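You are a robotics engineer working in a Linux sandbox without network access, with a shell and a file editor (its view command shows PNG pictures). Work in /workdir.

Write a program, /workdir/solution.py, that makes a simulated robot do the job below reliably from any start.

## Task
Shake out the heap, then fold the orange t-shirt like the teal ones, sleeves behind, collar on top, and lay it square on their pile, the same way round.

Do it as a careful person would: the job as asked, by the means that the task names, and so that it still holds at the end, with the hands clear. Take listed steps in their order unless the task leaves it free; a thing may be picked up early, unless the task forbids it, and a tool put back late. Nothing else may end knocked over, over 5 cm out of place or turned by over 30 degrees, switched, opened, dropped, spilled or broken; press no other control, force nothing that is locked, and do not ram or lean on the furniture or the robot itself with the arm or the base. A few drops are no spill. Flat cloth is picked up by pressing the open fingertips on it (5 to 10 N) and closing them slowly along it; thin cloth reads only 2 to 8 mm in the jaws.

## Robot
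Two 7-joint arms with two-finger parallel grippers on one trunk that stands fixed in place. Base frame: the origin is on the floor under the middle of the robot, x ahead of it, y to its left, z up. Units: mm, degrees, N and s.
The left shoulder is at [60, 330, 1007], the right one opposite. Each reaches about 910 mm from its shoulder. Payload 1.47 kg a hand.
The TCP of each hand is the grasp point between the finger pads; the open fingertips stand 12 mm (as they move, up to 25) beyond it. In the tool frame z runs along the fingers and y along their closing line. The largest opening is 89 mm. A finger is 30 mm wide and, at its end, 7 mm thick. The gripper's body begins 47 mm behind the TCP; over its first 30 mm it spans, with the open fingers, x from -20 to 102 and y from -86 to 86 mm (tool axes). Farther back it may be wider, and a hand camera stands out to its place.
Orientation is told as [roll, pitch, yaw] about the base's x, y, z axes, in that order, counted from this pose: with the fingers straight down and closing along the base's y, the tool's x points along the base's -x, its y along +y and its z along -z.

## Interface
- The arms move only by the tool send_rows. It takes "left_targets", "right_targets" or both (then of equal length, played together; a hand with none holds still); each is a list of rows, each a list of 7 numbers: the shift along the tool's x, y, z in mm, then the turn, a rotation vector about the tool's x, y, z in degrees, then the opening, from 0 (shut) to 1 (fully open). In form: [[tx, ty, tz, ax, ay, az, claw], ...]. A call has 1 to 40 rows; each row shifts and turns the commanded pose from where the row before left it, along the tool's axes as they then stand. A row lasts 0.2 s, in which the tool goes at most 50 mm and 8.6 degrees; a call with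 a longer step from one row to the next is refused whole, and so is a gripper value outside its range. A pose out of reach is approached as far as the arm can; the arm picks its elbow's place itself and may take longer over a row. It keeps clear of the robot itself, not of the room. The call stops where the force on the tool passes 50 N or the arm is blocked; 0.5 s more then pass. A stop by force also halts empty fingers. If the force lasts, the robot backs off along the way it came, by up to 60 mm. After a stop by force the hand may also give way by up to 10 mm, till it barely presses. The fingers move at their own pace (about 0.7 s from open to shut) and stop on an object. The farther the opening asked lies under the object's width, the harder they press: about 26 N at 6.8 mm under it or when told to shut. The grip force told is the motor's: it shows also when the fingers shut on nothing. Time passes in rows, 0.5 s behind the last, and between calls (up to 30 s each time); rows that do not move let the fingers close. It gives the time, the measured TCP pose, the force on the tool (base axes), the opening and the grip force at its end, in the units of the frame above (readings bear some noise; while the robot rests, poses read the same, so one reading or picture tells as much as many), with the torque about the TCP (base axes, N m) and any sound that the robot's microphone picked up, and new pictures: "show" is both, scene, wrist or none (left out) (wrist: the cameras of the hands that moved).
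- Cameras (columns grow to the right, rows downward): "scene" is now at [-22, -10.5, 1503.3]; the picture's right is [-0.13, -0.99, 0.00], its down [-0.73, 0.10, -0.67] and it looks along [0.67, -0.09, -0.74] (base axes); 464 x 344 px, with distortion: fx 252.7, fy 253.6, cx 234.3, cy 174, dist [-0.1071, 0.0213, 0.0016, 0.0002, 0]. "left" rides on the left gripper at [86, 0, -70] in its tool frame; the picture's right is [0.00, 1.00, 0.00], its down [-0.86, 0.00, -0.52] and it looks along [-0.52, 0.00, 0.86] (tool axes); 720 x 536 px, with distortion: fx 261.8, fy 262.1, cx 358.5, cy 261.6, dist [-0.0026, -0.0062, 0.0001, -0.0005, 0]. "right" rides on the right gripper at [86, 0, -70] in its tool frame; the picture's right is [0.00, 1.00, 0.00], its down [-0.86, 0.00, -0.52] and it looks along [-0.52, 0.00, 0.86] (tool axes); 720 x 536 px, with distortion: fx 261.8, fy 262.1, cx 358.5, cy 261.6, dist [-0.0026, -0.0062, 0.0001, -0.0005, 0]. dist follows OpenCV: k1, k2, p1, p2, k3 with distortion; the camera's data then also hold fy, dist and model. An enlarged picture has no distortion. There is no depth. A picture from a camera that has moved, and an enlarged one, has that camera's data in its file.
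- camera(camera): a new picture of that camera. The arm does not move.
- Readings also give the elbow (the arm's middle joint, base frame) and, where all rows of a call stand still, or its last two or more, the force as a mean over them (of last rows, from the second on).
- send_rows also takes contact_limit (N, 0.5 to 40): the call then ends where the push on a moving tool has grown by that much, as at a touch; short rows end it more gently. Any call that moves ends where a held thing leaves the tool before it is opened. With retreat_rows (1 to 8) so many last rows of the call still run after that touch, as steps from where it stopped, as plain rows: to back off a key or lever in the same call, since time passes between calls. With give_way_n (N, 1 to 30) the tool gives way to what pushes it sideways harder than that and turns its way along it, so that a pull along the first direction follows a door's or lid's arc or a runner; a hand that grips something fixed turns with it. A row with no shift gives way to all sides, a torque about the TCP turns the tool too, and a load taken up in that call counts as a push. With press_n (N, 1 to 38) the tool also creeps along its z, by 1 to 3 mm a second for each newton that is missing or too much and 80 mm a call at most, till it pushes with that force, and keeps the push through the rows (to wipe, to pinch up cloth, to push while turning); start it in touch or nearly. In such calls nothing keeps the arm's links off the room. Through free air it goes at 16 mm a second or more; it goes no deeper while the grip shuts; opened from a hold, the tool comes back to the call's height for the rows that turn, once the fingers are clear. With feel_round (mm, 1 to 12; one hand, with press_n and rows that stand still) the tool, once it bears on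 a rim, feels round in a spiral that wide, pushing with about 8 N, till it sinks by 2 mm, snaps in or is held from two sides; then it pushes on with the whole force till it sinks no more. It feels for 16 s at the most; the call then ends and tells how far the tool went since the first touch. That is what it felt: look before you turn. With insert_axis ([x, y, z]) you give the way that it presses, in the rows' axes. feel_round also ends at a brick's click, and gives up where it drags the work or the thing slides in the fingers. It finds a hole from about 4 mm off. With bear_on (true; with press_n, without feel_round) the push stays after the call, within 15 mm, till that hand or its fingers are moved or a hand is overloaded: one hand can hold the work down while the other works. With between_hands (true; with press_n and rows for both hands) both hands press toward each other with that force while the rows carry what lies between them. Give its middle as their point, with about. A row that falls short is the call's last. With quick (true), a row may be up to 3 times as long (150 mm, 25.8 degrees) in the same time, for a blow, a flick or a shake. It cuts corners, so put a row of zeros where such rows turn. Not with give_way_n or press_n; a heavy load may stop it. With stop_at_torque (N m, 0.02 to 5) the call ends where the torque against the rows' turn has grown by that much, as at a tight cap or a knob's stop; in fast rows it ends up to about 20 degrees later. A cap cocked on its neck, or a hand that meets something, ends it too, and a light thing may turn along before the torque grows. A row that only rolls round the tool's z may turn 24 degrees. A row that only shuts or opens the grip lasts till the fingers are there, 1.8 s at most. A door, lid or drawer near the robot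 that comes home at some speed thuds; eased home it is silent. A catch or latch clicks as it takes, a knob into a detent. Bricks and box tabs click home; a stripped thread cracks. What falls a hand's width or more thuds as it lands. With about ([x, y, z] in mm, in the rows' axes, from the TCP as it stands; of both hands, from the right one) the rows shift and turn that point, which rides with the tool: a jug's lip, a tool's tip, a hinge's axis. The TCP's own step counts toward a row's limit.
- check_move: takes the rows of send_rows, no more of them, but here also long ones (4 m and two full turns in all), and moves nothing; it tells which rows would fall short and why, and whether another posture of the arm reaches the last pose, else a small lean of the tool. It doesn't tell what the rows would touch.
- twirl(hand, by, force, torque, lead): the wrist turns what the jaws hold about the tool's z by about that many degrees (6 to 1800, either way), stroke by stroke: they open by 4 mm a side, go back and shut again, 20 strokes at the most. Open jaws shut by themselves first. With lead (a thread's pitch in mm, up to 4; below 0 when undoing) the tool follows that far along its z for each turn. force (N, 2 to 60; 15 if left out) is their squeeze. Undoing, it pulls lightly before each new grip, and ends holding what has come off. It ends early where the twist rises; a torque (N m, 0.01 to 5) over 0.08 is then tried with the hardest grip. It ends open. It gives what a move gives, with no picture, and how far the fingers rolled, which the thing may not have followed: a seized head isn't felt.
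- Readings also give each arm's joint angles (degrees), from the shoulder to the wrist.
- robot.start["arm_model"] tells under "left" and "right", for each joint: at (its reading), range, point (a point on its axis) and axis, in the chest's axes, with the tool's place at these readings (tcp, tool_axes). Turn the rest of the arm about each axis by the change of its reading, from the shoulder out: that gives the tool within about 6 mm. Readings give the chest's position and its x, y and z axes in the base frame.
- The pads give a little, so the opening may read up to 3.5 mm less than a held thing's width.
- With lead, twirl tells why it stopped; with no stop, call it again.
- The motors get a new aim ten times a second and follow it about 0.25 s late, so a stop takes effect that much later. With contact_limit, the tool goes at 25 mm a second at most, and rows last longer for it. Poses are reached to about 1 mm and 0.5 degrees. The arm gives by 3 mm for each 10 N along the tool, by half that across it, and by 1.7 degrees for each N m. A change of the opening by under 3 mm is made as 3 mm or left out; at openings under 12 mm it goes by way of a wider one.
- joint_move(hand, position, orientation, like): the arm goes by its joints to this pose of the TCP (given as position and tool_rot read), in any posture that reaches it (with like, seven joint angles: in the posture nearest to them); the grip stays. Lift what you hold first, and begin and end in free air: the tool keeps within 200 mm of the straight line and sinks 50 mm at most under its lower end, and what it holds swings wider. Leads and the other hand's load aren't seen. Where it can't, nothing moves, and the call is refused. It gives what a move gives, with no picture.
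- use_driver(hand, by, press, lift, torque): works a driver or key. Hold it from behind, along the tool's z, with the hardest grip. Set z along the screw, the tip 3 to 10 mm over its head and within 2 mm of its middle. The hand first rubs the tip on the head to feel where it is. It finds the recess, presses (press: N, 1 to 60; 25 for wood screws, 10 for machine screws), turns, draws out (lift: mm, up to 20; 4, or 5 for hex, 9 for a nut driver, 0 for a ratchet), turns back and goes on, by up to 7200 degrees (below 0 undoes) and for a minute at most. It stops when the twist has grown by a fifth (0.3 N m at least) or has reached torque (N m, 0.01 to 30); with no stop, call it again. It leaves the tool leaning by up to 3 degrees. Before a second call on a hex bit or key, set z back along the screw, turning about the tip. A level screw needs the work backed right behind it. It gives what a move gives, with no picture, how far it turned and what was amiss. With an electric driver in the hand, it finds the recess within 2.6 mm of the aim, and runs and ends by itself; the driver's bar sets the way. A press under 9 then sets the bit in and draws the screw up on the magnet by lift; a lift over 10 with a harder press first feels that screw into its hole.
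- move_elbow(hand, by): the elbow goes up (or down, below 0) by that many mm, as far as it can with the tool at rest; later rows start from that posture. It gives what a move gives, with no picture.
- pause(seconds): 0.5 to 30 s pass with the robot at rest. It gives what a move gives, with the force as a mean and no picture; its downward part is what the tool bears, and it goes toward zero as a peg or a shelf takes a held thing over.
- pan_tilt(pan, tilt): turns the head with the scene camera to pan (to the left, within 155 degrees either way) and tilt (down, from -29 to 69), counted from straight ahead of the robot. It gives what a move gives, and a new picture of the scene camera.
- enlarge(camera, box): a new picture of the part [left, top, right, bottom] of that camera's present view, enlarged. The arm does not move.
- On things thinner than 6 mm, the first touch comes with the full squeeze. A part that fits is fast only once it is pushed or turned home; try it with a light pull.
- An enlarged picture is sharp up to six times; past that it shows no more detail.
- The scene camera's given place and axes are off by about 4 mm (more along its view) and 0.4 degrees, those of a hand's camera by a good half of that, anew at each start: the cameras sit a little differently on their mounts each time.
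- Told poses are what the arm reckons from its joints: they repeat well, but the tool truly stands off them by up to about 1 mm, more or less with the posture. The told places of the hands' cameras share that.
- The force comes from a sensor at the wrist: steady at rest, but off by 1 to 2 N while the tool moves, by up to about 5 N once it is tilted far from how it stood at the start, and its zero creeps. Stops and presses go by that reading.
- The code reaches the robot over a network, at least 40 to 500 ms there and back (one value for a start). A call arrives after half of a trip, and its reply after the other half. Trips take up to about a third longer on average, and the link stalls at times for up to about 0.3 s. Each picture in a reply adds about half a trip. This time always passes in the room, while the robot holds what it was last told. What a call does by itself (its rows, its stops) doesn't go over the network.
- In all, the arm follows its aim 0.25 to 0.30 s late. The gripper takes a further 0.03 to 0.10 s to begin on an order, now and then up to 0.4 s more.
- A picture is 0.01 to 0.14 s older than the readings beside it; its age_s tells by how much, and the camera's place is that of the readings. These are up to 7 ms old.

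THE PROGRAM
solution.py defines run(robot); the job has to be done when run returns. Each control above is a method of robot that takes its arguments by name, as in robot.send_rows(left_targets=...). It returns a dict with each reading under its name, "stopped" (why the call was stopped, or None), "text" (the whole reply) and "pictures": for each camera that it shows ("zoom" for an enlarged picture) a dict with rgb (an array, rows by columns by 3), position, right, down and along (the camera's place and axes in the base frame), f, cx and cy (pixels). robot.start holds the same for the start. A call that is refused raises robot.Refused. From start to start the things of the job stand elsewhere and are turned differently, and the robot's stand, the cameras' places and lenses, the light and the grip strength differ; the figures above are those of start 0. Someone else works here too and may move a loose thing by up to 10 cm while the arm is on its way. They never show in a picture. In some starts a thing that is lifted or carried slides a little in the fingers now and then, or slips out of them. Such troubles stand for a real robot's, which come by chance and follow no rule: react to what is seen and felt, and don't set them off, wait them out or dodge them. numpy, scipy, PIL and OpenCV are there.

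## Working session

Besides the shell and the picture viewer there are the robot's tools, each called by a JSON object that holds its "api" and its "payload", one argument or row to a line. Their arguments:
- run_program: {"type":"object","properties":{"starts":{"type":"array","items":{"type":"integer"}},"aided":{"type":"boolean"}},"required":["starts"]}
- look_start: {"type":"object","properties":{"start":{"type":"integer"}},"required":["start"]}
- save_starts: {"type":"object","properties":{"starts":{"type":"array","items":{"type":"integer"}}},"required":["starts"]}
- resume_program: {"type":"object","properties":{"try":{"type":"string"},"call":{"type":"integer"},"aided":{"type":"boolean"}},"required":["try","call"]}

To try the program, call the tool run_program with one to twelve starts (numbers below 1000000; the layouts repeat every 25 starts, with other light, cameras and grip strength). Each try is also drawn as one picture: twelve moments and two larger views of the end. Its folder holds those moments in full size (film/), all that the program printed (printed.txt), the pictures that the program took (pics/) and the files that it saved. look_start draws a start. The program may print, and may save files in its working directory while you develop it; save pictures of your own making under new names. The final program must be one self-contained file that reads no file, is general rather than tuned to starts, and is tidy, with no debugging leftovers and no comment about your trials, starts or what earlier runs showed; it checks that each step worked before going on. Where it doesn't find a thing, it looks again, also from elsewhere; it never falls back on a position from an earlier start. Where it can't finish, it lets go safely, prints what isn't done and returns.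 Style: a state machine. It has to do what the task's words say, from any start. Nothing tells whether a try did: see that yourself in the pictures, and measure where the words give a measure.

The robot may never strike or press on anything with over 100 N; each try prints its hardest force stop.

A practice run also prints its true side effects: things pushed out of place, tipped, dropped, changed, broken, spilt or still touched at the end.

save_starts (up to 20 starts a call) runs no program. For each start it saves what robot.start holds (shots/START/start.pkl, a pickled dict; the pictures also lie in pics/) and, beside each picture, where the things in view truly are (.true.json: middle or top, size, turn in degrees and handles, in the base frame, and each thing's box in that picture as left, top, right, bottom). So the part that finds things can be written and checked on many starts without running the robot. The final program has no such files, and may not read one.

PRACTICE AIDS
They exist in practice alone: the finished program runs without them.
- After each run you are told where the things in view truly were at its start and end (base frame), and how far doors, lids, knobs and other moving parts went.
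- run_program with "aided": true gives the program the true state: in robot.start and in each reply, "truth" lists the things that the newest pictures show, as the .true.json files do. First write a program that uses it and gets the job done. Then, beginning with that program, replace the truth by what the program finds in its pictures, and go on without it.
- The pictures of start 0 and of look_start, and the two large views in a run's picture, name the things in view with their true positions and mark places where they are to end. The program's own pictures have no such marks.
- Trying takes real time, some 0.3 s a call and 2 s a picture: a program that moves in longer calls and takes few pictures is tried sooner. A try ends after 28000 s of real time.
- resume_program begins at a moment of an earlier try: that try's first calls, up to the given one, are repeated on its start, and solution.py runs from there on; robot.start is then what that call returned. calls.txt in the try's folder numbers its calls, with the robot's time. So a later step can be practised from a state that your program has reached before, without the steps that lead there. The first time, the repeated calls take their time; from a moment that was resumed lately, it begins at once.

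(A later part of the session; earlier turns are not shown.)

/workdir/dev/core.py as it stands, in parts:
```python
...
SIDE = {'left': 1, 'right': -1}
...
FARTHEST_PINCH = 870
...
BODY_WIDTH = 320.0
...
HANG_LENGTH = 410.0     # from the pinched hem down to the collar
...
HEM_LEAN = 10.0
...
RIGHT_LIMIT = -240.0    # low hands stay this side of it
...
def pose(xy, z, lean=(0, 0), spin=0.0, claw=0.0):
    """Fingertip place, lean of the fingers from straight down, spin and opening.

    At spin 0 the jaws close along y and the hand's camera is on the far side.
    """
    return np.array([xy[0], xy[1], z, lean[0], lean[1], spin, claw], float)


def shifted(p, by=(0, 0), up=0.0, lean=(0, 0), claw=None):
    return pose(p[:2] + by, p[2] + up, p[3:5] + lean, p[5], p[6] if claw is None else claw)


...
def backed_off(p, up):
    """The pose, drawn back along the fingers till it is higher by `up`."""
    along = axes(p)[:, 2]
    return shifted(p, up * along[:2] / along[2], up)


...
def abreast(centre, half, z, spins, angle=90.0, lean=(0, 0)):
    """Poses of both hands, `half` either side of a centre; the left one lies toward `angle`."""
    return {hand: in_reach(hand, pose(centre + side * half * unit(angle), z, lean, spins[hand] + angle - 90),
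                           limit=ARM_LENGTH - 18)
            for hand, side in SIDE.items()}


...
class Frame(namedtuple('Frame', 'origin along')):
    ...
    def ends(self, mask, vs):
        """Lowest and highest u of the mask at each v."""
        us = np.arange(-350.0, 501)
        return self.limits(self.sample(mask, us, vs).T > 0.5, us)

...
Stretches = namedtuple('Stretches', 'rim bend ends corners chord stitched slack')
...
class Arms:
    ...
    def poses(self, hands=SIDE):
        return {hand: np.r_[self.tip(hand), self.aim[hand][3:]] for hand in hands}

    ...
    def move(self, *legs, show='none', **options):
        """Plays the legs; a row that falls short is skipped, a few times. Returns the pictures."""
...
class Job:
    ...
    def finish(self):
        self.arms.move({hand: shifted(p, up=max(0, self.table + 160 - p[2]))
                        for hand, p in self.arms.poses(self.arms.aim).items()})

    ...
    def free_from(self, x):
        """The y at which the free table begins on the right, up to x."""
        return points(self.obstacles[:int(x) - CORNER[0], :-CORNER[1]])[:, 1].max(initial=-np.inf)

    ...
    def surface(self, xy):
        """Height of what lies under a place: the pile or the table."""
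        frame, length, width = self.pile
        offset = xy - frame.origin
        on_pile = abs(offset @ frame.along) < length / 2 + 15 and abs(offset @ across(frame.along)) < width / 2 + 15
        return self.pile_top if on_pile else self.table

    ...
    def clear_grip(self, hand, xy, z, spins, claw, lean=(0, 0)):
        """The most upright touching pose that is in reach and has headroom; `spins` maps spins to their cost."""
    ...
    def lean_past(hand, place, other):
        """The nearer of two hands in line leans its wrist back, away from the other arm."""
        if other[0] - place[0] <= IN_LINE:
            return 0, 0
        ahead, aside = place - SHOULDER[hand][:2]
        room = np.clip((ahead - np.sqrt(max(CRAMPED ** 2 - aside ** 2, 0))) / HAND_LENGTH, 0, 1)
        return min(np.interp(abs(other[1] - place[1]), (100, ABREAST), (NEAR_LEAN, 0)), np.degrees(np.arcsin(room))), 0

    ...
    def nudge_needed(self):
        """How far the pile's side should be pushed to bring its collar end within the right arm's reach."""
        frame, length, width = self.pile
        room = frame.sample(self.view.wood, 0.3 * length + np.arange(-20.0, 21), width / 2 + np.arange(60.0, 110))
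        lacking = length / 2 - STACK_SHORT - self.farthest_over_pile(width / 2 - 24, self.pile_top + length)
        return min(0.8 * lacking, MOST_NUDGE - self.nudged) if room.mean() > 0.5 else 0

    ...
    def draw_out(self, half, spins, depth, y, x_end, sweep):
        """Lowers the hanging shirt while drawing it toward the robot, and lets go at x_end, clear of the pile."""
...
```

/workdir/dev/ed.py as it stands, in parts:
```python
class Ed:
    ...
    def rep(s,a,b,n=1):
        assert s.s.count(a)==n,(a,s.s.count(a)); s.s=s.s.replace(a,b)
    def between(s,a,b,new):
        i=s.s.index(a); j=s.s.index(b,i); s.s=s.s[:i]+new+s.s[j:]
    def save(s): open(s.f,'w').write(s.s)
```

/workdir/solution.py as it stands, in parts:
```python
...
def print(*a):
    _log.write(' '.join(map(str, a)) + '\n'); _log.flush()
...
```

```bash
cd /workdir; sed -n 760,1254p dev/core.py
```

```text
            return self.fetch
        if (self.view.teal & self.bare).sum() > 1200:
            return self.sight_pile
        self.front = find_front(self.view, unit(0), self.pile.width)
        if self.smooth and self.front and self.lies_ready():
            return self.choose_fold()
        self.smooth = False
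        self.tucks.clear()
        guess = self.hem_guess
        self.hem = guess and guess.tries and find_hem(self.view, guess.middle)
        if self.hem and self.hem.inward @ guess.inward > 0.85 and np.max(self.hem.corners, 0)[0] < FARTHEST_PINCH - 35:
            return self.spread
        return self.shake_out

    def shake_out(self):
        """Takes two ends, shakes the shirt and draws it out; once they are the sleeves, the hem shows."""
        last_side = self.fresh_side
        old, fresh = find_ends(self.view, self.pinchable(), last_side)
        side = 1 if fresh[1] > old[1] else -1
        self.take_ends({hand: self.with_room(hand, fresh if SIDE[hand] == side else old) for hand in SIDE})
        spins = dict.fromkeys(SIDE, 0)
        half, hanging = self.lift_and_shake(spins)
        self.shakes += 1
        self.missing = 'the shirt is shaken out, but not folded or on the pile'
        self.draw_out_loosely(half, spins, hanging)
        length = hanging.depth / HANG_LENGTH
        self.fresh_side = 0 if length > 0.9 and 2 * half < HEM_GRIP - 25 and last_side != 0 else side
        if self.shakes > 4 or (2 * half > SLEEVE_GRIP and 0.5 < length < 0.93):
            self.hem_guess = HemGuess(None, unit(180), 3)
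        return self.look

    def spread(self):
        """Hangs the shirt from its hem corners and lays it flat, or turns it if its front faces the robot."""
        corners, inward = np.maximum(self.hem.corners, (self.edge + 12, -np.inf)), self.hem.inward
        tries = self.hem_guess.tries - 1
        self.hem_guess = self.hem_guess._replace(tries=tries)
        right, left = sorted(corners, key=lambda corner: -corner[0] if inward[1] > 0.7 else corner[1])
        spin = wrapped(bearing(inward) + 90, -60, 180)
        choices = {wrapped(spin + flip + off): abs(off) + flip / 3 for flip in (0, 180) for off in range(-40, 41, 10)}
        grips = {hand: self.clear_grip(hand, corner, self.surface(corner), choices, 0.35, self.lean_past(hand, corner, other))
                 for hand, corner, other in (('left', left, right), ('right', right, left))}
        self.take(grips, drift=15 * inward)
        self.shakes = 0
        spins = {hand: 90 * np.sign(wrapped(p[5] + 90 - bearing(left - right))) for hand, p in grips.items()}
        half, hanging = self.lift_and_shake(spins)
        if abs(2 * half - HEM_GRIP) > 35 or hanging.depth < HANG_LENGTH - 45:
            print('spread: the shirt does not hang from both hem corners')
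            self.draw_out_loosely(half, spins, hanging)
            self.fresh_side = 0
        elif hanging.print_seen:
            self.hem_guess = HemGuess(self.turn(half), unit(90), max(tries, 1))
        else:
            deeper = (corners - self.hem.corners)[:, 0].mean()
            x_end = np.clip(HEM_X + deeper, self.edge + 12, self.edge + 28)
            self.draw_out(half, spins, HANG_LENGTH, self.lane, x_end, HEM_SWEEP)
            self.hem_guess, self.fresh_side = HemGuess(np.array([self.edge, self.lane]), unit(0), tries), 0
            self.smooth = True
        return self.look

    def tuck(self):
        """Peels one side up along its fold line and lays it back on top of the hanging sleeve."""
        front, side, shirt = self.front, self.side, self.view.shirt
        out = side * across(front.along)
        far, near = ('left', 'right')[::side]
        low_line, high_line = side * (self.pile.width / 2 - np.array(FOLD_INSETS[self.tucks[-side] > 0]))
        hem, shoulder = (np.median(end) for end in front.ends(shirt, low_line - side * np.arange(15.0)))
        low_end, high_end = front.at(hem + 23, low_line), front.at(shoulder - 20, high_line)
        low_end += front.along * max(0, self.edge + 20 - low_end[0])
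        spin = bearing(front.along)
        self.take({far: touching(far, high_end + 3 * out, self.table, spin, TUCK_CLAW),
                   near: touching(near, low_end + 3 * out, self.table, spin, TUCK_CLAW, NEAR_LEAN * front.along)},
                  drift=-7 * out)
        held = self.arms.poses()
        self.tucks[side] += 1
        self.smooth, self.hem_guess = False, None
        legs = []
        for inward, up, pull, step in TUCK_PATH:
            leg = {hand: shifted(p, front.along * pull * (0.15 if hand == far else -0.85) - out * inward, up)
                   for hand, p in held.items()}
            excess = max(0, np.linalg.norm(leg[far][:3] - SHOULDER[far]) - TUCK_REACH)
            legs.append({hand: shifted(p, -excess * front.along) for hand, p in leg.items()} | {'step': step})
        self.arms.move(*legs)
        self.arms.release(TUCK_SWEEP * out)
        self.smooth, self.mishaps = True, 0
        return self.look

    def nudge(self):
        """Slides a pile that lies beyond the right arm's reach a little nearer, pushing on its left side."""
        frame, length, width = self.pile
        out, travel = across(frame.along), self.nudge_needed()
        beside = pose(frame.at(0.3 * length, width / 2 + 40), self.table + 7, spin=bearing(out))
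        self.nudged += travel
        self.arms.move({'left': shifted(beside, up=140)}, {'left': shifted(beside, up=55)})
        self.arms.move({'left': beside, 'step': 5}, {'left': shifted(beside, -(25 + travel) * out), 'step': 5},
                       contact_limit=12)
        pushed = self.arms.poses()['left']
        self.arms.move({'left': shifted(pushed, 20 * out, 5), 'step': 15}, {'left': shifted(pushed, 20 * out, 140)})
        return self.sight_pile

    def stack(self):
        """Lifts the strip at the line that halves it and lays the hanging packet on the pile."""
        front, shirt, left = self.front, self.view.shirt, across(self.front.along)
        fold = np.median(front.ends(shirt, np.arange(-25.0, 26))[1]) - self.pile.length
        edges = [np.median(edge) for edge in front.sides(shirt, fold + np.arange(-5.0, 25))]
        self.take({hand: touching(hand, front.at(fold, edges[side > 0] - STACK_INSET * side), self.table,
                                  bearing(side * left), STACK_CLAW, -STACK_LEAN * side * left)
                   for hand, side in SIDE.items()}, drift=7 * front.along, press=STACK_PRESS)
        held = self.arms.poses()
        self.smooth = False
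        self.missing = 'the shirt is not folded on the pile'
        self.arms.move(*({hand: shifted(p, front.along * ahead + left * SIDE[hand] * STACK_PULL / 2, up,
                                        -left * SIDE[hand] * (STACK_ROLL - STACK_LEAN) * min(up / 140, 1))
                          for hand, p in held.items()} | {'step': 30}
                         for ahead, up in ((10, 35), (60, 140), (100, 240), (60, self.pile_top - self.table + 280))))
        self.lay_on_pile()
        return self.inspect

    def inspect(self):
        """Measures the packet against the pile; one that is not neat is folded anew."""
        frame, length, width = self.pile
        self.arms.park(self.table + PARK_HEIGHT, ['right'])
        views = [View(self.closeup(frame.at(0, side * width / 2)), self.pile_top + 12, gap=35) for side in (-1, 1)]
        self.view = view = views[1]
        if not all(view.shirt.any() for view in views):
            raise Trouble('the shirt is not on the pile')
        overhangs = find_overhangs(views, self.pile)
        beyond = np.concatenate(overhangs)
        uncovered = opened(view.teal, 3) & (ndimage.distance_transform_edt(~view.shirt) > MOST_SHORTFALL + 10)
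        front = find_front(view, frame.along, width)
        if not front or is_creased(view, front):
            self.missing = 'the shirt on the pile is not smooth'
        elif abs((front.at(PRINT_TO_COLLAR, 0) - frame.origin) @ across(frame.along)) > MOST_SHORTFALL:
            self.missing = 'the collar is not in the middle of the pile'
        elif uncovered.sum() > 300:
            self.missing = 'the shirt does not cover the pile'
        elif max(edge.max() - np.median(edge) for edge in overhangs) > MOST_PROTRUSION:
            self.missing = 'a part of the shirt sticks out'
        elif beyond.max() > MOST_OVERHANG + 2 * (self.tries['stack'] - 1) or beyond.min() < -MOST_SHORTFALL:
            self.missing = 'the shirt is not square on the pile (%.0f mm off)' % abs(beyond).max()
        else:
            print('The shirt lies folded on the pile, within %.0f mm of its edges.' % abs(beyond).max())
            return self.finish
        print('inspect: %s' % self.missing)
        return self.fetch if self.tries['stack'] < MOST_TRIES['stack'] else self.give_up

    def fetch(self):
        """Lifts the shirt with one hand where two cannot get on with it, as from the pile."""
        middle = points(self.view.shirt).mean(0)
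        self.view = View(self.closeup(middle), self.surface(middle) + 10)
        inside = np.minimum(ndimage.distance_transform_edt(self.view.shirt), 30) * self.pinchable()
        if inside.max() < 5:
            raise Trouble('the shirt cannot be reached')
        places = points(inside == inside.max())
        place = places[places[:, 0].argmax()]
        hand = 'left' if place[1] > 0 else 'right'
        self.arms.park(self.table + PARK_HEIGHT)
        self.take({hand: self.end_grip(hand, self.with_room(hand, place), 20)})
        self.smooth, self.mishaps, self.shakes = False, 0, 0
        self.missing = 'the shirt is not folded on the pile'
        self.arms.move({hand: shifted(self.arms.poses()[hand], up=250), 'step': 30})
        return self.recover

    def recover(self):
        """Puts down what is still held: straight away, or drawn out on the table if it is high up."""
        arms = self.arms
        poses = arms.poses()
        if any(poses[hand][2] - p[2] > 200 for hand, p in arms.pinched.items()):
            arms.pinched = {hand: arms.pinched[hand] for hand in arms.holding}
            self.withdraw([hand for hand in SIDE if hand not in arms.holding])
            if arms.holding:
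                self.draw_aslant()
            self.fresh_side = self.hem_guess = None
        elif arms.pinched:
            arms.move({hand: shifted(poses[hand], up=min(0, max(p[2], self.surface(poses[hand][:2])) + 12 - poses[hand][2]))
                       for hand, p in arms.pinched.items()} | {'step': 25})
        if arms.pinched:
            arms.release(-8 * unit(0), claw=0.45)
        self.withdraw(SIDE)
        return self.look

    def let_go(self):
        """Opens both hands where they are and eases them apart, when putting down has failed too."""
        self.arms.give_over()
        self.smooth, self.fresh_side, self.hem_guess = False, None, None
        poses = self.arms.poses()
        self.arms.move(*({hand: shifted(p, (0, SIDE[hand] * aside), up, claw=0.4) for hand, p in poses.items()} | {'rows': 4}
                         for aside, up in ((0, 2), (80, 40))), contact_limit=15)
        return self.recover

    def give_up(self):
        """Lets go and reports what is left undone."""
        print('Not done: %s.' % self.missing)
        self.arms.holding.clear()
        try:
            self.arms.move({hand: shifted(p, up=2, claw=0.6) for hand, p in self.arms.poses(self.arms.aim).items()})
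            self.finish()
        except (Trouble, self.robot.Refused) as trouble:
            print('The hands could not be drawn back: %s' % trouble)

    def finish(self):
        self.arms.move({hand: shifted(p, up=max(0, self.table + 160 - p[2]))
                        for hand, p in self.arms.poses(self.arms.aim).items()})

    # -- seeing

    def pictures_from(self, xy, height):
        """A wide and an enlarged picture from the left hand."""
        wide = self.arms.move({'left': pose(xy, self.table + height, (18, 0), claw=1)}, show='wrist')['left']
        return [wide, self.robot.enlarge(camera='left', box=[130, 0, 590, 342])['pictures']['zoom']]

    def overview(self, aside=0):
        return self.pictures_from((610, 50 + aside), 410)

    def closeup(self, xy):
        return self.pictures_from(np.clip(xy - (40, 0), (450, 0), (720, 500)), 290)

    def pile_in(self, closeup):
        pile = find_pile(View(closeup, self.pile_top - 15))
        if not pile:
            raise Trouble('the teal pile does not show its outline')
        if abs(bearing(pile.frame.along)) > MOST_PILE_TURN:
            raise Trouble('the pile is turned too far for the hands to lay the shirt on it')
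        return pile

    def feel(self, xy, z):
        """Measures by touch the height of a surface that was seen at about z."""
        above = pose(xy, z + 32, claw=0.35)
        self.arms.move({'left': shifted(above, up=140)}, {'left': shifted(above, up=30)}, {'left': above, 'step': 12})
        self.arms.press({'left': above}, PRESS)
        felt = self.arms.tip('left')[2]
        self.arms.move({'left': shifted(above, up=140)})
        return felt

    def map_obstacles(self):
        """Finds what stands on the table, and a free lane between it and the pile."""
        view = self.view
        x, y = np.indices(EXTENT) + CORNER[:, None, None]
        own_hand = (x < self.edge + 200) & (y < -290)
        standing = opened(view.grey & ~hull_of(view.shirt) & (x > self.edge + 40) & ~own_hand, 8)
        taken = points((standing | opened(view.teal, 5)) & (x < self.edge + 470))[:, 1]
        lane = min(max(LANE, taken[taken < 0].max(initial=-300) + 190), taken[taken > 0].min(initial=300) - 190)
        self.lane = np.clip(lane, LANE - 50, LANE + 50)
        self.obstacles = ~eroded(~standing, 26)      # from one side, rims seem farther off than they are

    def free_from(self, x):
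        """The y at which the free table begins on the right, up to x."""
        return points(self.obstacles[:int(x) - CORNER[0], :-CORNER[1]])[:, 1].max(initial=-np.inf)

    def pinchable(self):
        """The part of the table within reach and clear of what stands on it."""
        allowed = eroded(~self.obstacles, 10)
        allowed[:int(self.edge) + 8 - CORNER[0]] = allowed[FARTHEST_PINCH - CORNER[0]:] = False
        return allowed

    def with_room(self, hand, xy):
        """The place on the shirt nearest to xy where this hand has the reach and the room to pinch."""
        cloth = np.r_[[xy], points(eroded(self.view.shirt, 10) & self.pinchable())]
        cloth = cloth[np.linalg.norm(cloth - SHOULDER[hand][:2], axis=1) < PINCH_REACH]
        while len(cloth):
            place = cloth[np.linalg.norm(cloth - xy, axis=1).argmin()]
            try:
                self.end_grip(hand, place, 0)
                return place
            except Trouble:
                cloth = cloth[np.linalg.norm(cloth - place, axis=1) > 25]
        raise Trouble('the %s hand cannot reach the shirt' % hand)

    def surface(self, xy):
        """Height of what lies under a place: the pile or the table."""
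        frame, length, width = self.pile
        offset = xy - frame.origin
        on_pile = abs(offset @ frame.along) < length / 2 + 15 and abs(offset @ across(frame.along)) < width / 2 + 15
        return self.pile_top if on_pile else self.table

    def headroom(self, p):
        """How far the hand's body stays above what lies under it."""
        return min(z - (self.table + 85 if values_at(self.obstacles, [(x, y)])[0] else self.surface(np.array([x, y])))
                   for x, y, z in p[:3] + HAND_BODY @ axes(p).T)

    def clear_grip(self, hand, xy, z, spins, claw, lean=(0, 0)):
        """The most upright touching pose that is in reach and has headroom; `spins` maps spins to their cost."""
        def cost(p):
            faults = max(0, 15 - self.headroom(p)) + max(0, arm_span(hand, p) - ARM_LENGTH)
            return spins[p[5]] + np.hypot(*p[3:5]) + 8 * faults

        best = min((touching(hand, xy, z, spin, claw, lean) for spin in spins if abs(spin) < 135), key=cost)
        if self.headroom(best) < 15:
            best = min((touching(hand, xy, z, spin, claw, lean + tilt * unit(spin))
                        for spin in spins for tilt in (0, -10, 10, -20, 20) if abs(spin) < 135), key=cost)
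        if self.headroom(best) < 0 or np.hypot(*best[3:5]) > 52:
            raise Trouble('there is no room for the %s hand' % hand)
        return best

    def end_grip(self, hand, xy, thickness, lean=(0, 0)):
        spins = {-SIDE[hand] * off: off for off in (0, 30, 60, 90)}
        return self.clear_grip(hand, xy, self.surface(xy) + thickness, spins, 0.42, lean)

    @staticmethod
    def lean_past(hand, place, other):
        """The nearer of two hands in line leans its wrist back, away from the other arm."""
        if other[0] - place[0] <= IN_LINE:
            return 0, 0
        ahead, aside = place - SHOULDER[hand][:2]
        room = np.clip((ahead - np.sqrt(max(CRAMPED ** 2 - aside ** 2, 0))) / HAND_LENGTH, 0, 1)
        return min(np.interp(abs(other[1] - place[1]), (100, ABREAST), (NEAR_LEAN, 0)), np.degrees(np.arcsin(room))), 0

    def lies_ready(self):
        """Whether the shirt lies at full length and width, in the lane, collar away from the robot."""
        front = self.front
        hem = np.median(front.ends(self.view.shirt, np.arange(-60.0, 61, 5))[0])
        low, high = front.sides(self.view.shirt, np.arange(hem + 40, -40, 10))
        tucked = sum(self.tucks[side] > 0 for side in (-1, 1))
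        least_width = (BODY_WIDTH - 22, (BODY_WIDTH + self.pile.width) / 2 - 28, self.pile.width - 22)[tucked]
        return (abs(hem + PRINT_TO_HEM) < 35 and np.median(high - low) > least_width and abs(bearing(front.along)) < 10
                and abs(front.origin[1] - self.lane) < (70 if tucked else 50)
                and abs(front.origin[0] - PRINT_TO_HEM - self.edge) < 45)

    def choose_fold(self):
        """The next fold. A tuck draws the shirt toward its side, so the side with more room comes first."""
        edges = self.front.sides(self.view.shirt, np.arange(20 - PRINT_TO_HEM, PRINT_TO_COLLAR, 4))
        for self.side in (1, -1) if self.front.origin[1] < -LANE else (-1, 1):
            if (edges[self.side > 0] * self.side).max() > self.pile.width / 2 + 16 and self.tucks[self.side] < 2:
                return self.tuck
        return self.nudge if self.nudge_needed() > 11 else self.stack

    def nudge_needed(self):
        """How far the pile's side should be pushed to bring its collar end within the right arm's reach."""
        frame, length, width = self.pile
        room = frame.sample(self.view.wood, 0.3 * length + np.arange(-20.0, 21), width / 2 + np.arange(60.0, 110))
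        lacking = length / 2 - STACK_SHORT - self.farthest_over_pile(width / 2 - 24, self.pile_top + length)
        return min(0.8 * lacking, MOST_NUDGE - self.nudged) if room.mean() > 0.5 else 0

    def still_there(self, picture, xy):
        """Whether a hand's camera sees the cloth round xy as the last look did."""
        view = View([picture], self.view.z)
        around = xy + np.mgrid[-45:46:3, -45:46:3].reshape(2, -1).T
        known = values_at((view.orange | view.wood) & (view.rgb.max(2) < 250), around) > 0.9
        changed = abs(values_at(view.orange, around) - values_at(self.view.orange, around)) > 0.5
        return known.mean() < 0.25 or changed[known].mean() < 0.25

    # -- handling

    def take(self, grips, drift=None, hover=95, press=PRESS):
        """Hovers over the grips, makes sure the cloth has not been moved, and pinches it."""
        above = {hand: shifted(p, up=hover) for hand, p in grips.items()}
        legs = [above]
        if len(grips) == 2:
            gap = grips['left'][:2] - grips['right'][:2]
            near = 'left' if gap[0] < 0 else 'right'
            if abs(gap[0]) > abs(gap[1]):
                legs.insert(0, above | {near: shifted(above[near], (100, 190 * SIDE[near]), 50, -above[near][3:5])})
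            elif gap[1] < 240:
                legs.insert(0, {hand: shifted(p, (0, 60 * SIDE[hand]), 30) for hand, p in above.items()})
        pictures = self.arms.move(*legs, show='wrist')
        if not all(self.still_there(pictures[hand], p[:2]) for hand, p in grips.items()):
            raise Trouble('the shirt has been moved')
        self.arms.pinch(grips, {hand: 7 * SIDE[hand] * -across(unit(p[5])) if drift is None else drift
                                for hand, p in grips.items()}, press)

    def take_ends(self, ends):
        """Pinches two ends; if they lie too close for that, the first is drawn aside before the second."""
        grips = {hand: self.end_grip(hand, end, 0, self.lean_past(hand, end, ends[OTHER[hand]]))
                 for hand, end in ends.items()}
        gap = ends['left'] - ends['right']
        if abs(gap[0]) > IN_LINE or gap[1] > ABREAST:
            self.take(grips, hover=130)
            return
        first, second = ('right', 'left') if ends['left'][1] > 0 else ('left', 'right')
        side = SIDE[first]
        self.arms.move({second: pose((540, side * min(side * ends[first][1] - 300, -210)), self.table + 200, claw=0.42)})
        self.take({first: grips[first]}, hover=130)
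        held = self.arms.poses()[first]
        way = unit(side * np.clip(abs(bearing(ends[first] - ends[second])), 70, 110))
        place = np.maximum(ends[second] + 215 * way, (self.edge + 50, -np.inf))
        height = max(held[2], self.surface(place)) + 28
        self.arms.move({first: pose(held, height, held[3:5], held[5])}, {first: pose(place, height)})
        self.take({second: grips[second]}, hover=130)

    def lift_and_shake(self, spins):
        """Lifts the shirt clear, draws it taut and shakes it. Returns half the hands' gap and the sight."""
        arms = self.arms
        held = arms.poses()
        start, gap = (held['left'][:2] + held['right'][:2]) / 2, held['left'][:2] - held['right'][:2]
        centre, z = np.array([HANG_X, 0]), self.table + HANG_HEIGHT
        half, angle = max(0.45 * np.linalg.norm(gap), 105), wrapped(bearing(gap), -90)
        legs = [{hand: shifted(p, up=40) for hand, p in held.items()}]
        for share, lower in ((0.2, 230), (0.6, 90), (1, 0)):
            middle, reach = start + share * (centre - start), half * unit(angle + share * (90 - angle))
            legs.append({hand: in_reach(hand, pose(middle + SIDE[hand] * reach, z - lower, (1 - share) * p[3:5],
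                                                   p[5] + share * (spins[hand] - p[5])), limit=ARM_LENGTH - 18)
                         for hand, p in held.items()})
        arms.move(*legs)
        self.fresh_side, self.hem_guess = None, None
        arms.move({hand: shifted(p, (0, SIDE[hand] * (285 - half))) for hand, p in arms.poses().items()} | {'step': 5},
                  contact_limit=TAUT)
        half = arms.half_gap() - 1.5 * TAUT
        top = abreast(centre, half, z + 80, spins)
        bottom = {hand: shifted(p, up=-100) for hand, p in top.items()}
        arms.move(top)
        pictures = arms.move(*(leg | {'step': 140} for leg in (bottom, bottom, top, top, bottom, bottom)),
                             quick=True, show='scene')
        return half, find_hanging(pictures['scene'], self.table, np.r_[centre, z - 20])

    def draw_out_loosely(self, half, spins, hanging):
        """Draws out a shirt that is to be taken up again, with room for a hand at its far corners."""
        y = np.clip(self.free_from(self.edge + 360) + BODY_WIDTH / 2 + 55, self.lane, self.lane + 35)
        self.draw_out(half, spins, np.clip(hanging.depth, 220, HANG_LENGTH), y - np.clip(hanging.middle, -50, 50),
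                      self.edge + 33, 8)

    def draw_out(self, half, spins, depth, y, x_end, sweep):
        """Lowers the hanging shirt while drawing it toward the robot, and lets go at x_end, clear of the pile."""
        frame, length, width = self.pile
        left = min(y + half, frame.at(np.array([-length, length]) / 2, -width / 2)[:, 1].min() - 40)
        right = max(left - 2 * half, RIGHT_LIMIT, self.free_from(x_end + 130) + 35)
        y_end, half_end = (left + right) / 2, max((left - right) / 2, min(half, ABREAST / 2))
        last = abreast(np.array([x_end, y_end]), half_end, self.table + 30, spins, lean=(HEM_LEAN, 0))
        for p in last.values():
            p[2] = self.table + 5 + clearance(p, 0.3)
        first = np.array([min(x_end + depth + 15, 895), y, self.table + depth + 15, half])
        legs = []
        for share in (0, 0, 1 / 3, 2 / 3, 1):
            x, y, z, half = first + share * (np.array([x_end + 35, y_end, last['left'][2] + 22, half_end]) - first)
            legs.append(abreast(np.array([x, y]), half, z, spins, lean=(HEM_LEAN * share, 0)) | {'step': 38 if share else 48})
        self.arms.move(*legs, last | {'step': 20})
        self.arms.release(-sweep * unit(0))
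        self.mishaps = 0

    def draw_aslant(self):
        """Draws out a shirt that hangs in no known way; from one hand it goes across the lane."""
        arms = self.arms
        half = min(arms.half_gap(), 200) * (len(arms.holding) - 1)
        aslant = sum(SIDE[hand] for hand in arms.holding)
        way = ((HANG_X, 0, 510), (HANG_X + 200, -70, 490), (self.edge + 90, 170, 125), (self.edge + 70, 180, 15))
        arms.move({hand: shifted(p, up=max(0, self.table + 400 - p[2])) for hand, p in arms.poses(arms.holding).items()},
                  *({hand: pose((x, self.lane + aslant * y + SIDE[hand] * half), self.table + up) for hand in arms.holding}
                    | {'step': 38} for x, y, up in way))

    def withdraw(self, hands):
        """Opens and raises empty hands, then parks them."""
        raised = {hand: shifted(p, up=max(0, self.surface(p[:2]) + 95 - p[2]), claw=0.4)
                  for hand, p in self.arms.poses(hands).items()}
        if raised:
            height = self.table + PARK_HEIGHT + 80
            self.arms.move(raised, {hand: pose((min(p[0], 720), p[1] + 70 * SIDE[hand]), max(p[2], height), spin=p[5], claw=0.4)
                                    for hand, p in raised.items()})
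            self.arms.park(height, hands)

    def turn(self, half):
        """Lays the hem down a quarter turn round, for the hands to swap corners. Returns its middle."""
        x = self.edge + 45 + half
        spins = dict.fromkeys(SIDE, 90)
        legs = [abreast(np.array([x, self.lane + y]), half, self.table + up, spins, angle, lean)
                for y, up, angle, lean in ((40, 445, 50, (0, 0)), (110, 430, 20, (15, 0)), (120, 220, 0, (18, 0)),
                                           (-15, 45, 0, (20, 0)), (-45, 30, 0, (20, 0)))]
        for p in legs[-1].values():
            p[2] = self.table + 5 + clearance(p, 0.3)
        self.arms.move(*legs[:3], legs[3] | {'step': 35}, legs[4] | {'step': 18})
        self.arms.slip_out(unit(-90))
        self.mishaps = 0
        return np.array([x, self.lane - 65])

    def farthest_over_pile(self, half, z):
        """The farthest u over the pile to which the right hand can carry the packet."""
        us = np.arange(-200.0, 201)
        offsets = np.c_[self.pile.frame.at(us, -half), np.full(len(us), z)] - SHOULDER['right']
        return us[np.linalg.norm(offsets, axis=1) < FULL_REACH].max(initial=us[0])

    def over_pile(self, half, u, z, roll):
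        """Poses that hold the packet's fold across the pile at u."""
        frame = self.pile.frame
        u = min(u, self.farthest_over_pile(half, z))
        ahead, left = np.r_[frame.along, 0], np.r_[across(frame.along), 0]
        along = Rotation.from_rotvec(-LAY_LEAN * left, degrees=True).apply((0, 0, -1))
        return {hand: pointing(hand, np.r_[frame.at(u, side * half), z],
                               *Rotation.from_rotvec(-side * roll * ahead, degrees=True).apply([along, side * left]))
                for hand, side in SIDE.items()}

    def lay_on_pile(self):
        """Touches the collar down at the pile's collar end and draws the fold back to its other end."""
        arms, half, length = self.arms, self.arms.half_gap(), self.pile.length
        top = self.pile_top + length - STACK_BITE + 2
        first, last = min(length / 2 - STACK_SHORT, self.farthest_over_pile(half, top)), STACK_BITE - length / 2
        ready = self.over_pile(half, first - 10, top + 32, STACK_ROLL)
        arms.move(self.over_pile(half, -length / 2, top + 55, STACK_ROLL) | {'step': 30},
                  ready | {'step': 22}, ready | {'rows': 4})
        arms.move(self.over_pile(half, first, top + 32, STACK_ROLL) | {'rows': 2},
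                  *(self.over_pile(half, first + share * (last - first), top + share * (self.pile_top + 26 - top),
                                   STACK_ROLL + (STACK_LEAN - STACK_ROLL) * share ** 2) | {'step': step}
                    for share, step in ((0, 48), (0.2, 25), (0.5, 22), (0.85, 20))),
                  self.over_pile(half, last, self.pile_top + 17, STACK_LEAN) | {'step': 10})
        arms.release(-45 * self.pile.frame.along, claw=0.35, sink=SINK)


def run(robot):
    Job(robot).run()
```

```bash
cd /workdir; cat dev/ed.py; cat dev/build.sh; cat dev/v24.py; cat /tmp/lk.py; cat /tmp/b.sh; python3 /tmp/lk.py 033 034 035 036 2>&1 | tail -70
```

```text
class Ed:
    def __init__(s,f='/workdir/dev/core.py'): s.f=f; s.s=open(f).read()
    def rep(s,a,b,n=1):
        assert s.s.count(a)==n,(a,s.s.count(a)); s.s=s.s.replace(a,b)
    def between(s,a,b,new):
        i=s.s.index(a); j=s.s.index(b,i); s.s=s.s[:i]+new+s.s[j:]
    def save(s): open(s.f,'w').write(s.s)
#!/bin/sh
cd /workdir; cat dev/core.py dev/fs.py dev/$1.py dev/dbg.py > solution.py; python3 -m py_compile solution.py && echo built
LIMIT = 700; TRUST = False
L, R = 'left', 'right'
VARS = {'all': {},
 100: dict(slips=[('lift_and_shake<shake_out', [L], 0.8)]),
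 101: dict(slips=[('lift_and_shake<spread', [L, R], 0.4, 'quick')]),
 102: dict(slips=[('turn', [L], 0.45)]),
 105: dict(slips=[('draw_out<spread', [R], 0.55)]),
 107: dict(slips=[('tuck', [R], 0.4)]),
 108: dict(slips=[('stack', [R], 0.7)]),
 112: dict(slips=[('lay_on_pile', [L], 0.9)]),
 114: dict(slips=[('lay_on_pile', [L, R], 0.7)]),
 115: dict(fail_first=True),
}
import glob,re,sys,ast,numpy as np
R=[]
for r in sorted(glob.glob('/workdir/runs/0[2-9]*_start*')):
    if r.split('/')[-1][:3] not in sys.argv[1:]: continue
    try: L=open(r+'/log.txt').read().split('\n')
    except: continue
    lack=None
    for i,l in enumerate(L):
        if l.startswith('NEED'): lack=float(l.split()[-1])
        if l.startswith('   strip'): strip=l
        if l.startswith('FINAL'): fin=[tuple(map(int,x)) for x in re.findall(r'\((-?\d+), (-?\d+)\)',l)]
        if 'find_overhangs' in l:
            o=ast.literal_eval(l[l.index('['):]); verdict=[x for x in L[i+1:i+6] if x.startswith(('inspect:','The shirt'))]
            lo,hi=[ast.literal_eval(x) for x in re.findall(r'\[[^]]*\]',strip)]
            R.append((lack,r.split('/')[-1].replace('_start','/'),'near',max(o[2]),'far',o[3][0],'R',o[0],'L',o[1],'true near %d far %d neck %d,%d'%((fin[0][0]+fin[1][0])/2,(fin[2][0]+fin[3][0])/2,*fin[4]),'w',[hi[k]-lo[k] for k in (0,5,12)],verdict[0][8:30] if verdict and verdict[0][0]=='i' else ''))
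for r in sorted(R,key=lambda r:r[0] if r[0] is not None else -99): print(*r)
cd /workdir/dev; r=$1; shift; python3 -c "
from show import *
import sys
brief('$r',sys.argv[1:])" "$@" | sed -E 's/<NEED[^>]*> ?//g; s/<PILE[^>]*> ?//g; s/<None \{\}> //; s/ own \([^t]*top/ top/g; s/ pile \[[^>]*>/>/g; s/The shirt lies folded on the pile, within/OK/; s/ of its edges.//; s/; the commanded pose is now the measured one//g; s/shake_out/sh/g' | cut -c1-${W:-900}
-45.0 036/108 near 6 far 6 R [-5, 0, 4, 7, 9] L [1, -1, -2, 0, -1] true near -105 far 103 neck 107,0 w [185, 179, 167] 
-10.0 036/100 near 8 far 7 R [-6, -1, 3, 6, 13] L [-7, -1, 2, 1, 0] true near -105 far 106 neck 118,-3 w [181, 170, 167] 
-8.0 036/115 near 4 far 7 R [-5, 4, 10, 14, 21] L [0, 3, 3, 3, 7] true near -105 far 108 neck 115,19 w [183, 181, 188]  the collar is not in 
-8.0 036/115 near 9 far 10 R [-5, -1, 6, 13, 11] L [-1, 5, 12, 16, -5] true near -106 far 112 neck 114,8 w [196, 178, 169]  the shirt on the pile
-6.0 036/128 near 1 far 10 R [-7, 0, 0, 3, 3] L [-9, -1, 4, 7, 4] true near -103 far 102 neck 111,-4 w [182, 174, 167] 
-5.0 036/107 near 7 far 11 R [-3, -2, -1, -3, -4] L [-2, 0, -2, 0, -1] true near -104 far 113 neck 118,-5 w [190, 178, 181] 
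-4.0 036/126 near 3 far 11 R [-6, 1, 6, 11, 17] L [-6, -3, -3, 3, 7] true near -103 far 103 neck 113,-9 w [183, 172, 171]  the shirt is not squa
-4.0 036/126 near 5 far 6 R [-4, -1, -4, -2, 1] L [-5, -4, 0, 0, -1] true near -105 far 102 neck 103,0 w [184, 175, 170] 
-2.0 036/105 near 6 far 10 R [-5, -2, 0, 3, 6] L [-5, -3, 4, 5, 9] true near -103 far 106 neck 115,9 w [182, 172, 180] 
0.0 036/101 near 2 far 9 R [-8, -1, -1, 0, 0] L [-7, -4, 0, -1, -6] true near -103 far 104 neck 104,-6 w [184, 171, 164] 
10.0 036/114 near 7 far 4 R [-9, -4, -3, -1, -5] L [-9, -5, -2, -1, 1] true near -109 far 100 neck 103,-1 w [179, 166, 161] 
12.0 036/102 near 3 far 6 R [-4, -3, -1, -5, -4] L [-5, -3, 1, -3, -3] true near -103 far 102 neck 103,-4 w [187, 174, 166] 
13.0 036/123 near 18 far 6 R [-7, -6, -1, 0, 1] L [-8, -5, 0, 6, 6] true near -114 far 99 neck 106,1 w [179, 170, 165]  the shirt is not squa
13.0 036/123 near 18 far -7 R [-6, -1, 3, 0, 8] L [-5, -4, 0, 2, 3] true near -112 far 90 neck 94,-11 w [183, 174, 179]  the shirt on the pile
```

```bash
cd /workdir/dev; python3 - <<'E'
from ed import Ed
e=Ed()
e.rep("not self.edge + 70 < x < FARTHEST_PINCH - 40","not self.edge + 50 < x < FARTHEST_PINCH - 40")
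e.rep("""        self.draw_out(half, spins, np.clip(hanging.depth, 220, HANG_LENGTH), y - np.clip(hanging.middle, -50, 50),
                      self.edge + 33, 8)
""","""        self.draw_out(half, spins, np.clip(hanging.depth, 220, HANG_LENGTH), y - np.clip(hanging.middle, -50, 50),
                      self.edge + np.interp(hanging.depth, (280, 320), (45, 33)), 8)
""")
e.rep("""        right = max(left - 2 * half, RIGHT_LIMIT, self.free_from(x_end + 130) + 35)
""","""        right = max(left - 2 * half, min(y - half, left - BODY_WIDTH - 30), RIGHT_LIMIT, self.free_from(x_end + 130) + 35)
""")
e.rep("return self.nudge if self.nudge_needed() > 11 else self.stack","return self.nudge if self.nudge_needed() > (6 if self.tries['stack'] else 11) else self.stack")
e.between('"""Shake out the orange','from collections','''"""Shake out the orange t-shirt, fold it like the teal ones and lay it on their pile.

The cloth is limp, so every step holds it taut between both hands. The states:
  survey     finds the table and the pile, and measures their heights by touch
  look       looks at the shirt from above after each step and chooses the next
  shake_out  lifts the heap by two far ends, shakes it and draws it out on the table
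  spread     does the same by the hem's corners: the shirt then lies front up, collar away
  tuck       lifts one side along its fold line and lays it back with the sleeve behind
  nudge      slides the pile a little nearer if its far end is out of reach
  stack      lifts the strip at its middle, so that it hangs in half, and lays it on the pile
  inspect    measures the packet against the pile; fetch takes a poor one off to be folded anew
  recover    puts down what is held after a slip or a stop, so that the job can go on
Units: mm, degrees and newtons, in the base frame.
"""
''')
e.save()
E
awk 'length>125{print FILENAME": "FNR": "length}' core.py; python3 -m pyflakes core.py 2>&1 | head; python3 - <<'E'
import re
s=open('/workdir/dev/core.py').read()
for n in re.findall(r'^([A-Z_]+) =',s,re.M)+re.findall(r'def (\w+)',s):
    if len(re.findall(r'\b'+n+r'\b',s))<2: print('unused',n)
E
cp core.py core_037.py; cp core.py ../solution.py; python3 -m py_compile ../solution.py && echo ok
```

```text
core.py: 420: 126
core.py: 676: 133
core.py: 804: 126
core.py: 1187: 126
core.py: 1208: 128
python3.13: No module named pyflakes
ok
```

```bash
cd /workdir/dev; awk 'length>120{print FNR": "$0}' core.py
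```

```text
420:     return Stretches(rim, bend, ends, corner[ends], chord, 2 * (total[first + count] - total[first]), 1 - chord / (2 * count))
670:                                                (sweep, 3 - sink, 0, {'step': 10}), (sweep, 3, 35, {}), (sweep, 55, 35, {}))))
676:                     for by, up, claw, rows in ((0, -8, 0, 2), (31, -5, 0.7, 5), (31, 7, 0.7, 1), (52, 7, 0.7, 2), (52, 90, 0.7, 1))))
804:         grips = {hand: self.clear_grip(hand, corner, self.surface(corner), choices, 0.35, self.lean_past(hand, corner, other))
938:             arms.move({hand: shifted(poses[hand], up=min(0, max(p[2], self.surface(poses[hand][:2])) + 12 - poses[hand][2]))
950:         self.arms.move(*({hand: shifted(p, (0, SIDE[hand] * aside), up, claw=0.4) for hand, p in poses.items()} | {'rows': 4}
1134:         self.arms.move({second: pose((540, side * min(side * ends[first][1] - 300, -210)), self.table + 200, claw=0.42)})
1178:         right = max(left - 2 * half, min(y - half, left - BODY_WIDTH - 30), RIGHT_LIMIT, self.free_from(x_end + 130) + 35)
1187:             legs.append(abreast(np.array([x, y]), half, z, spins, lean=(HEM_LEAN * share, 0)) | {'step': 38 if share else 48})
1198:         arms.move({hand: shifted(p, up=max(0, self.table + 400 - p[2])) for hand, p in arms.poses(arms.holding).items()},
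1199:                   *({hand: pose((x, self.lane + aslant * y + SIDE[hand] * half), self.table + up) for hand in arms.holding}
1208:             self.arms.move(raised, {hand: pose((min(p[0], 720), p[1] + 70 * SIDE[hand]), max(p[2], height), spin=p[5], claw=0.4)
```

```bash
cd /workdir/dev; python3 - <<'E'
from ed import Ed
e=Ed()
e.rep("""    return Stretches(rim, bend, ends, corner[ends], chord, 2 * (total[first + count] - total[first]), 1 - chord / (2 * count))
""","""    stitched = 2 * (total[first + count] - total[first])
    return Stretches(rim, bend, ends, corner[ends], chord, stitched, 1 - chord / (2 * count))
""")
e.rep("""        self.move(*({hand: backed_off(shifted(p, by, up, claw=claw), back) for hand, p in poses.items()} | pace
                    for by, up, back, pace in ((5 * way, 2, 0, {'rows': 3}), (0.4 * sweep, 3 - sink, 0, {'step': 10}),
                                               (sweep, 3 - sink, 0, {'step': 10}), (sweep, 3, 35, {}), (sweep, 55, 35, {}))))
""","""        stroke = ((5 * way, 2, 0, {'rows': 3}), (0.4 * sweep, 3 - sink, 0, {'step': 10}),
                  (sweep, 3 - sink, 0, {'step': 10}), (sweep, 3, 35, {}), (sweep, 55, 35, {}))
        self.move(*({hand: backed_off(shifted(p, by, up, claw=claw), back) for hand, p in poses.items()} | pace
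                    for by, up, back, pace in stroke))
""")
e.rep("""        self.move(*({hand: shifted(p, by * way, up, 8 * way, claw) for hand, p in poses.items()} | {'rows': rows}
                    for by, up, claw, rows in ((0, -8, 0, 2), (31, -5, 0.7, 5), (31, 7, 0.7, 1), (52, 7, 0.7, 2), (52, 90, 0.7, 1))))
""","""        stroke = ((0, -8, 0, 2), (31, -5, 0.7, 5), (31, 7, 0.7, 1), (52, 7, 0.7, 2), (52, 90, 0.7, 1))
        self.move(*({hand: shifted(p, by * way, up, 8 * way, claw) for hand, p in poses.items()} | {'rows': rows}
                    for by, up, claw, rows in stroke))
""")
e.rep("""        grips = {hand: self.clear_grip(hand, corner, self.surface(corner), choices, 0.35, self.lean_past(hand, corner, other))
""","""        grips = {hand: self.clear_grip(hand, corner, self.surface(corner), choices, 0.35,
                                       self.lean_past(hand, corner, other))
""")
e.rep("""            arms.move({hand: shifted(poses[hand], up=min(0, max(p[2], self.surface(poses[hand][:2])) + 12 - poses[hand][2]))
                       for hand, p in arms.pinched.items()} | {'step': 25})
""","""            floors = {hand: max(p[2], self.surface(poses[hand][:2])) + 12 for hand, p in arms.pinched.items()}
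            arms.move({hand: shifted(poses[hand], up=min(0, floor - poses[hand][2])) for hand, floor in floors.items()}
                      | {'step': 25})
""")
e.rep("""        self.arms.move(*({hand: shifted(p, (0, SIDE[hand] * aside), up, claw=0.4) for hand, p in poses.items()} | {'rows': 4}
                         for aside, up in ((0, 2), (80, 40))), contact_limit=15)
""","""        self.arms.move(*({hand: shifted(p, (0, SIDE[hand] * aside), up, claw=0.4) for hand, p in poses.items()}
                         | {'rows': 4} for aside, up in ((0, 2), (80, 40))), contact_limit=15)
""")
e.rep("""        self.arms.move({second: pose((540, side * min(side * ends[first][1] - 300, -210)), self.table + 200, claw=0.42)})
""","""        aside = side * min(side * ends[first][1] - 300, -210)
        self.arms.move({second: pose((540, aside), self.table + 200, claw=0.42)})
""")
e.rep("""        right = max(left - 2 * half, min(y - half, left - BODY_WIDTH - 30), RIGHT_LIMIT, self.free_from(x_end + 130) + 35)
""","""        right = max(left - 2 * half, min(y - half, left - BODY_WIDTH - 30),
                    RIGHT_LIMIT, self.free_from(x_end + 130) + 35)
""")
e.rep("""            legs.append(abreast(np.array([x, y]), half, z, spins, lean=(HEM_LEAN * share, 0)) | {'step': 38 if share else 48})
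""","""            legs.append(abreast(np.array([x, y]), half, z, spins, lean=(HEM_LEAN * share, 0))
                        | {'step': 38 if share else 48})
""")
e.rep("""        arms.move({hand: shifted(p, up=max(0, self.table + 400 - p[2])) for hand, p in arms.poses(arms.holding).items()},
                  *({hand: pose((x, self.lane + aslant * y + SIDE[hand] * half), self.table + up) for hand in arms.holding}
""","""        held = arms.poses(arms.holding)
        arms.move({hand: shifted(p, up=max(0, self.table + 400 - p[2])) for hand, p in held.items()},
                  *({hand: pose((x, self.lane + aslant * y + SIDE[hand] * half), self.table + up) for hand in held}
""")
e.rep("""            self.arms.move(raised, {hand: pose((min(p[0], 720), p[1] + 70 * SIDE[hand]), max(p[2], height), spin=p[5], claw=0.4)
                                    for hand, p in raised.items()})
""","""            apart = {hand: pose((min(p[0], 720), p[1] + 70 * SIDE[hand]), max(p[2], height), spin=p[5], claw=0.4)
                     for hand, p in raised.items()}
            self.arms.move(raised, apart)
""")
e.rep("""    def finish(self):
""","""    def finish(self):
        \"\"\"Raises the hands clear of the table and the pile.\"\"\"
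""")
e.save()
E
awk 'length>120{print FNR": "$0}' core.py; cp core.py core_037.py; cp core.py ../solution.py; python3 -m py_compile ../solution.py && echo ok
```

```text
ok
```

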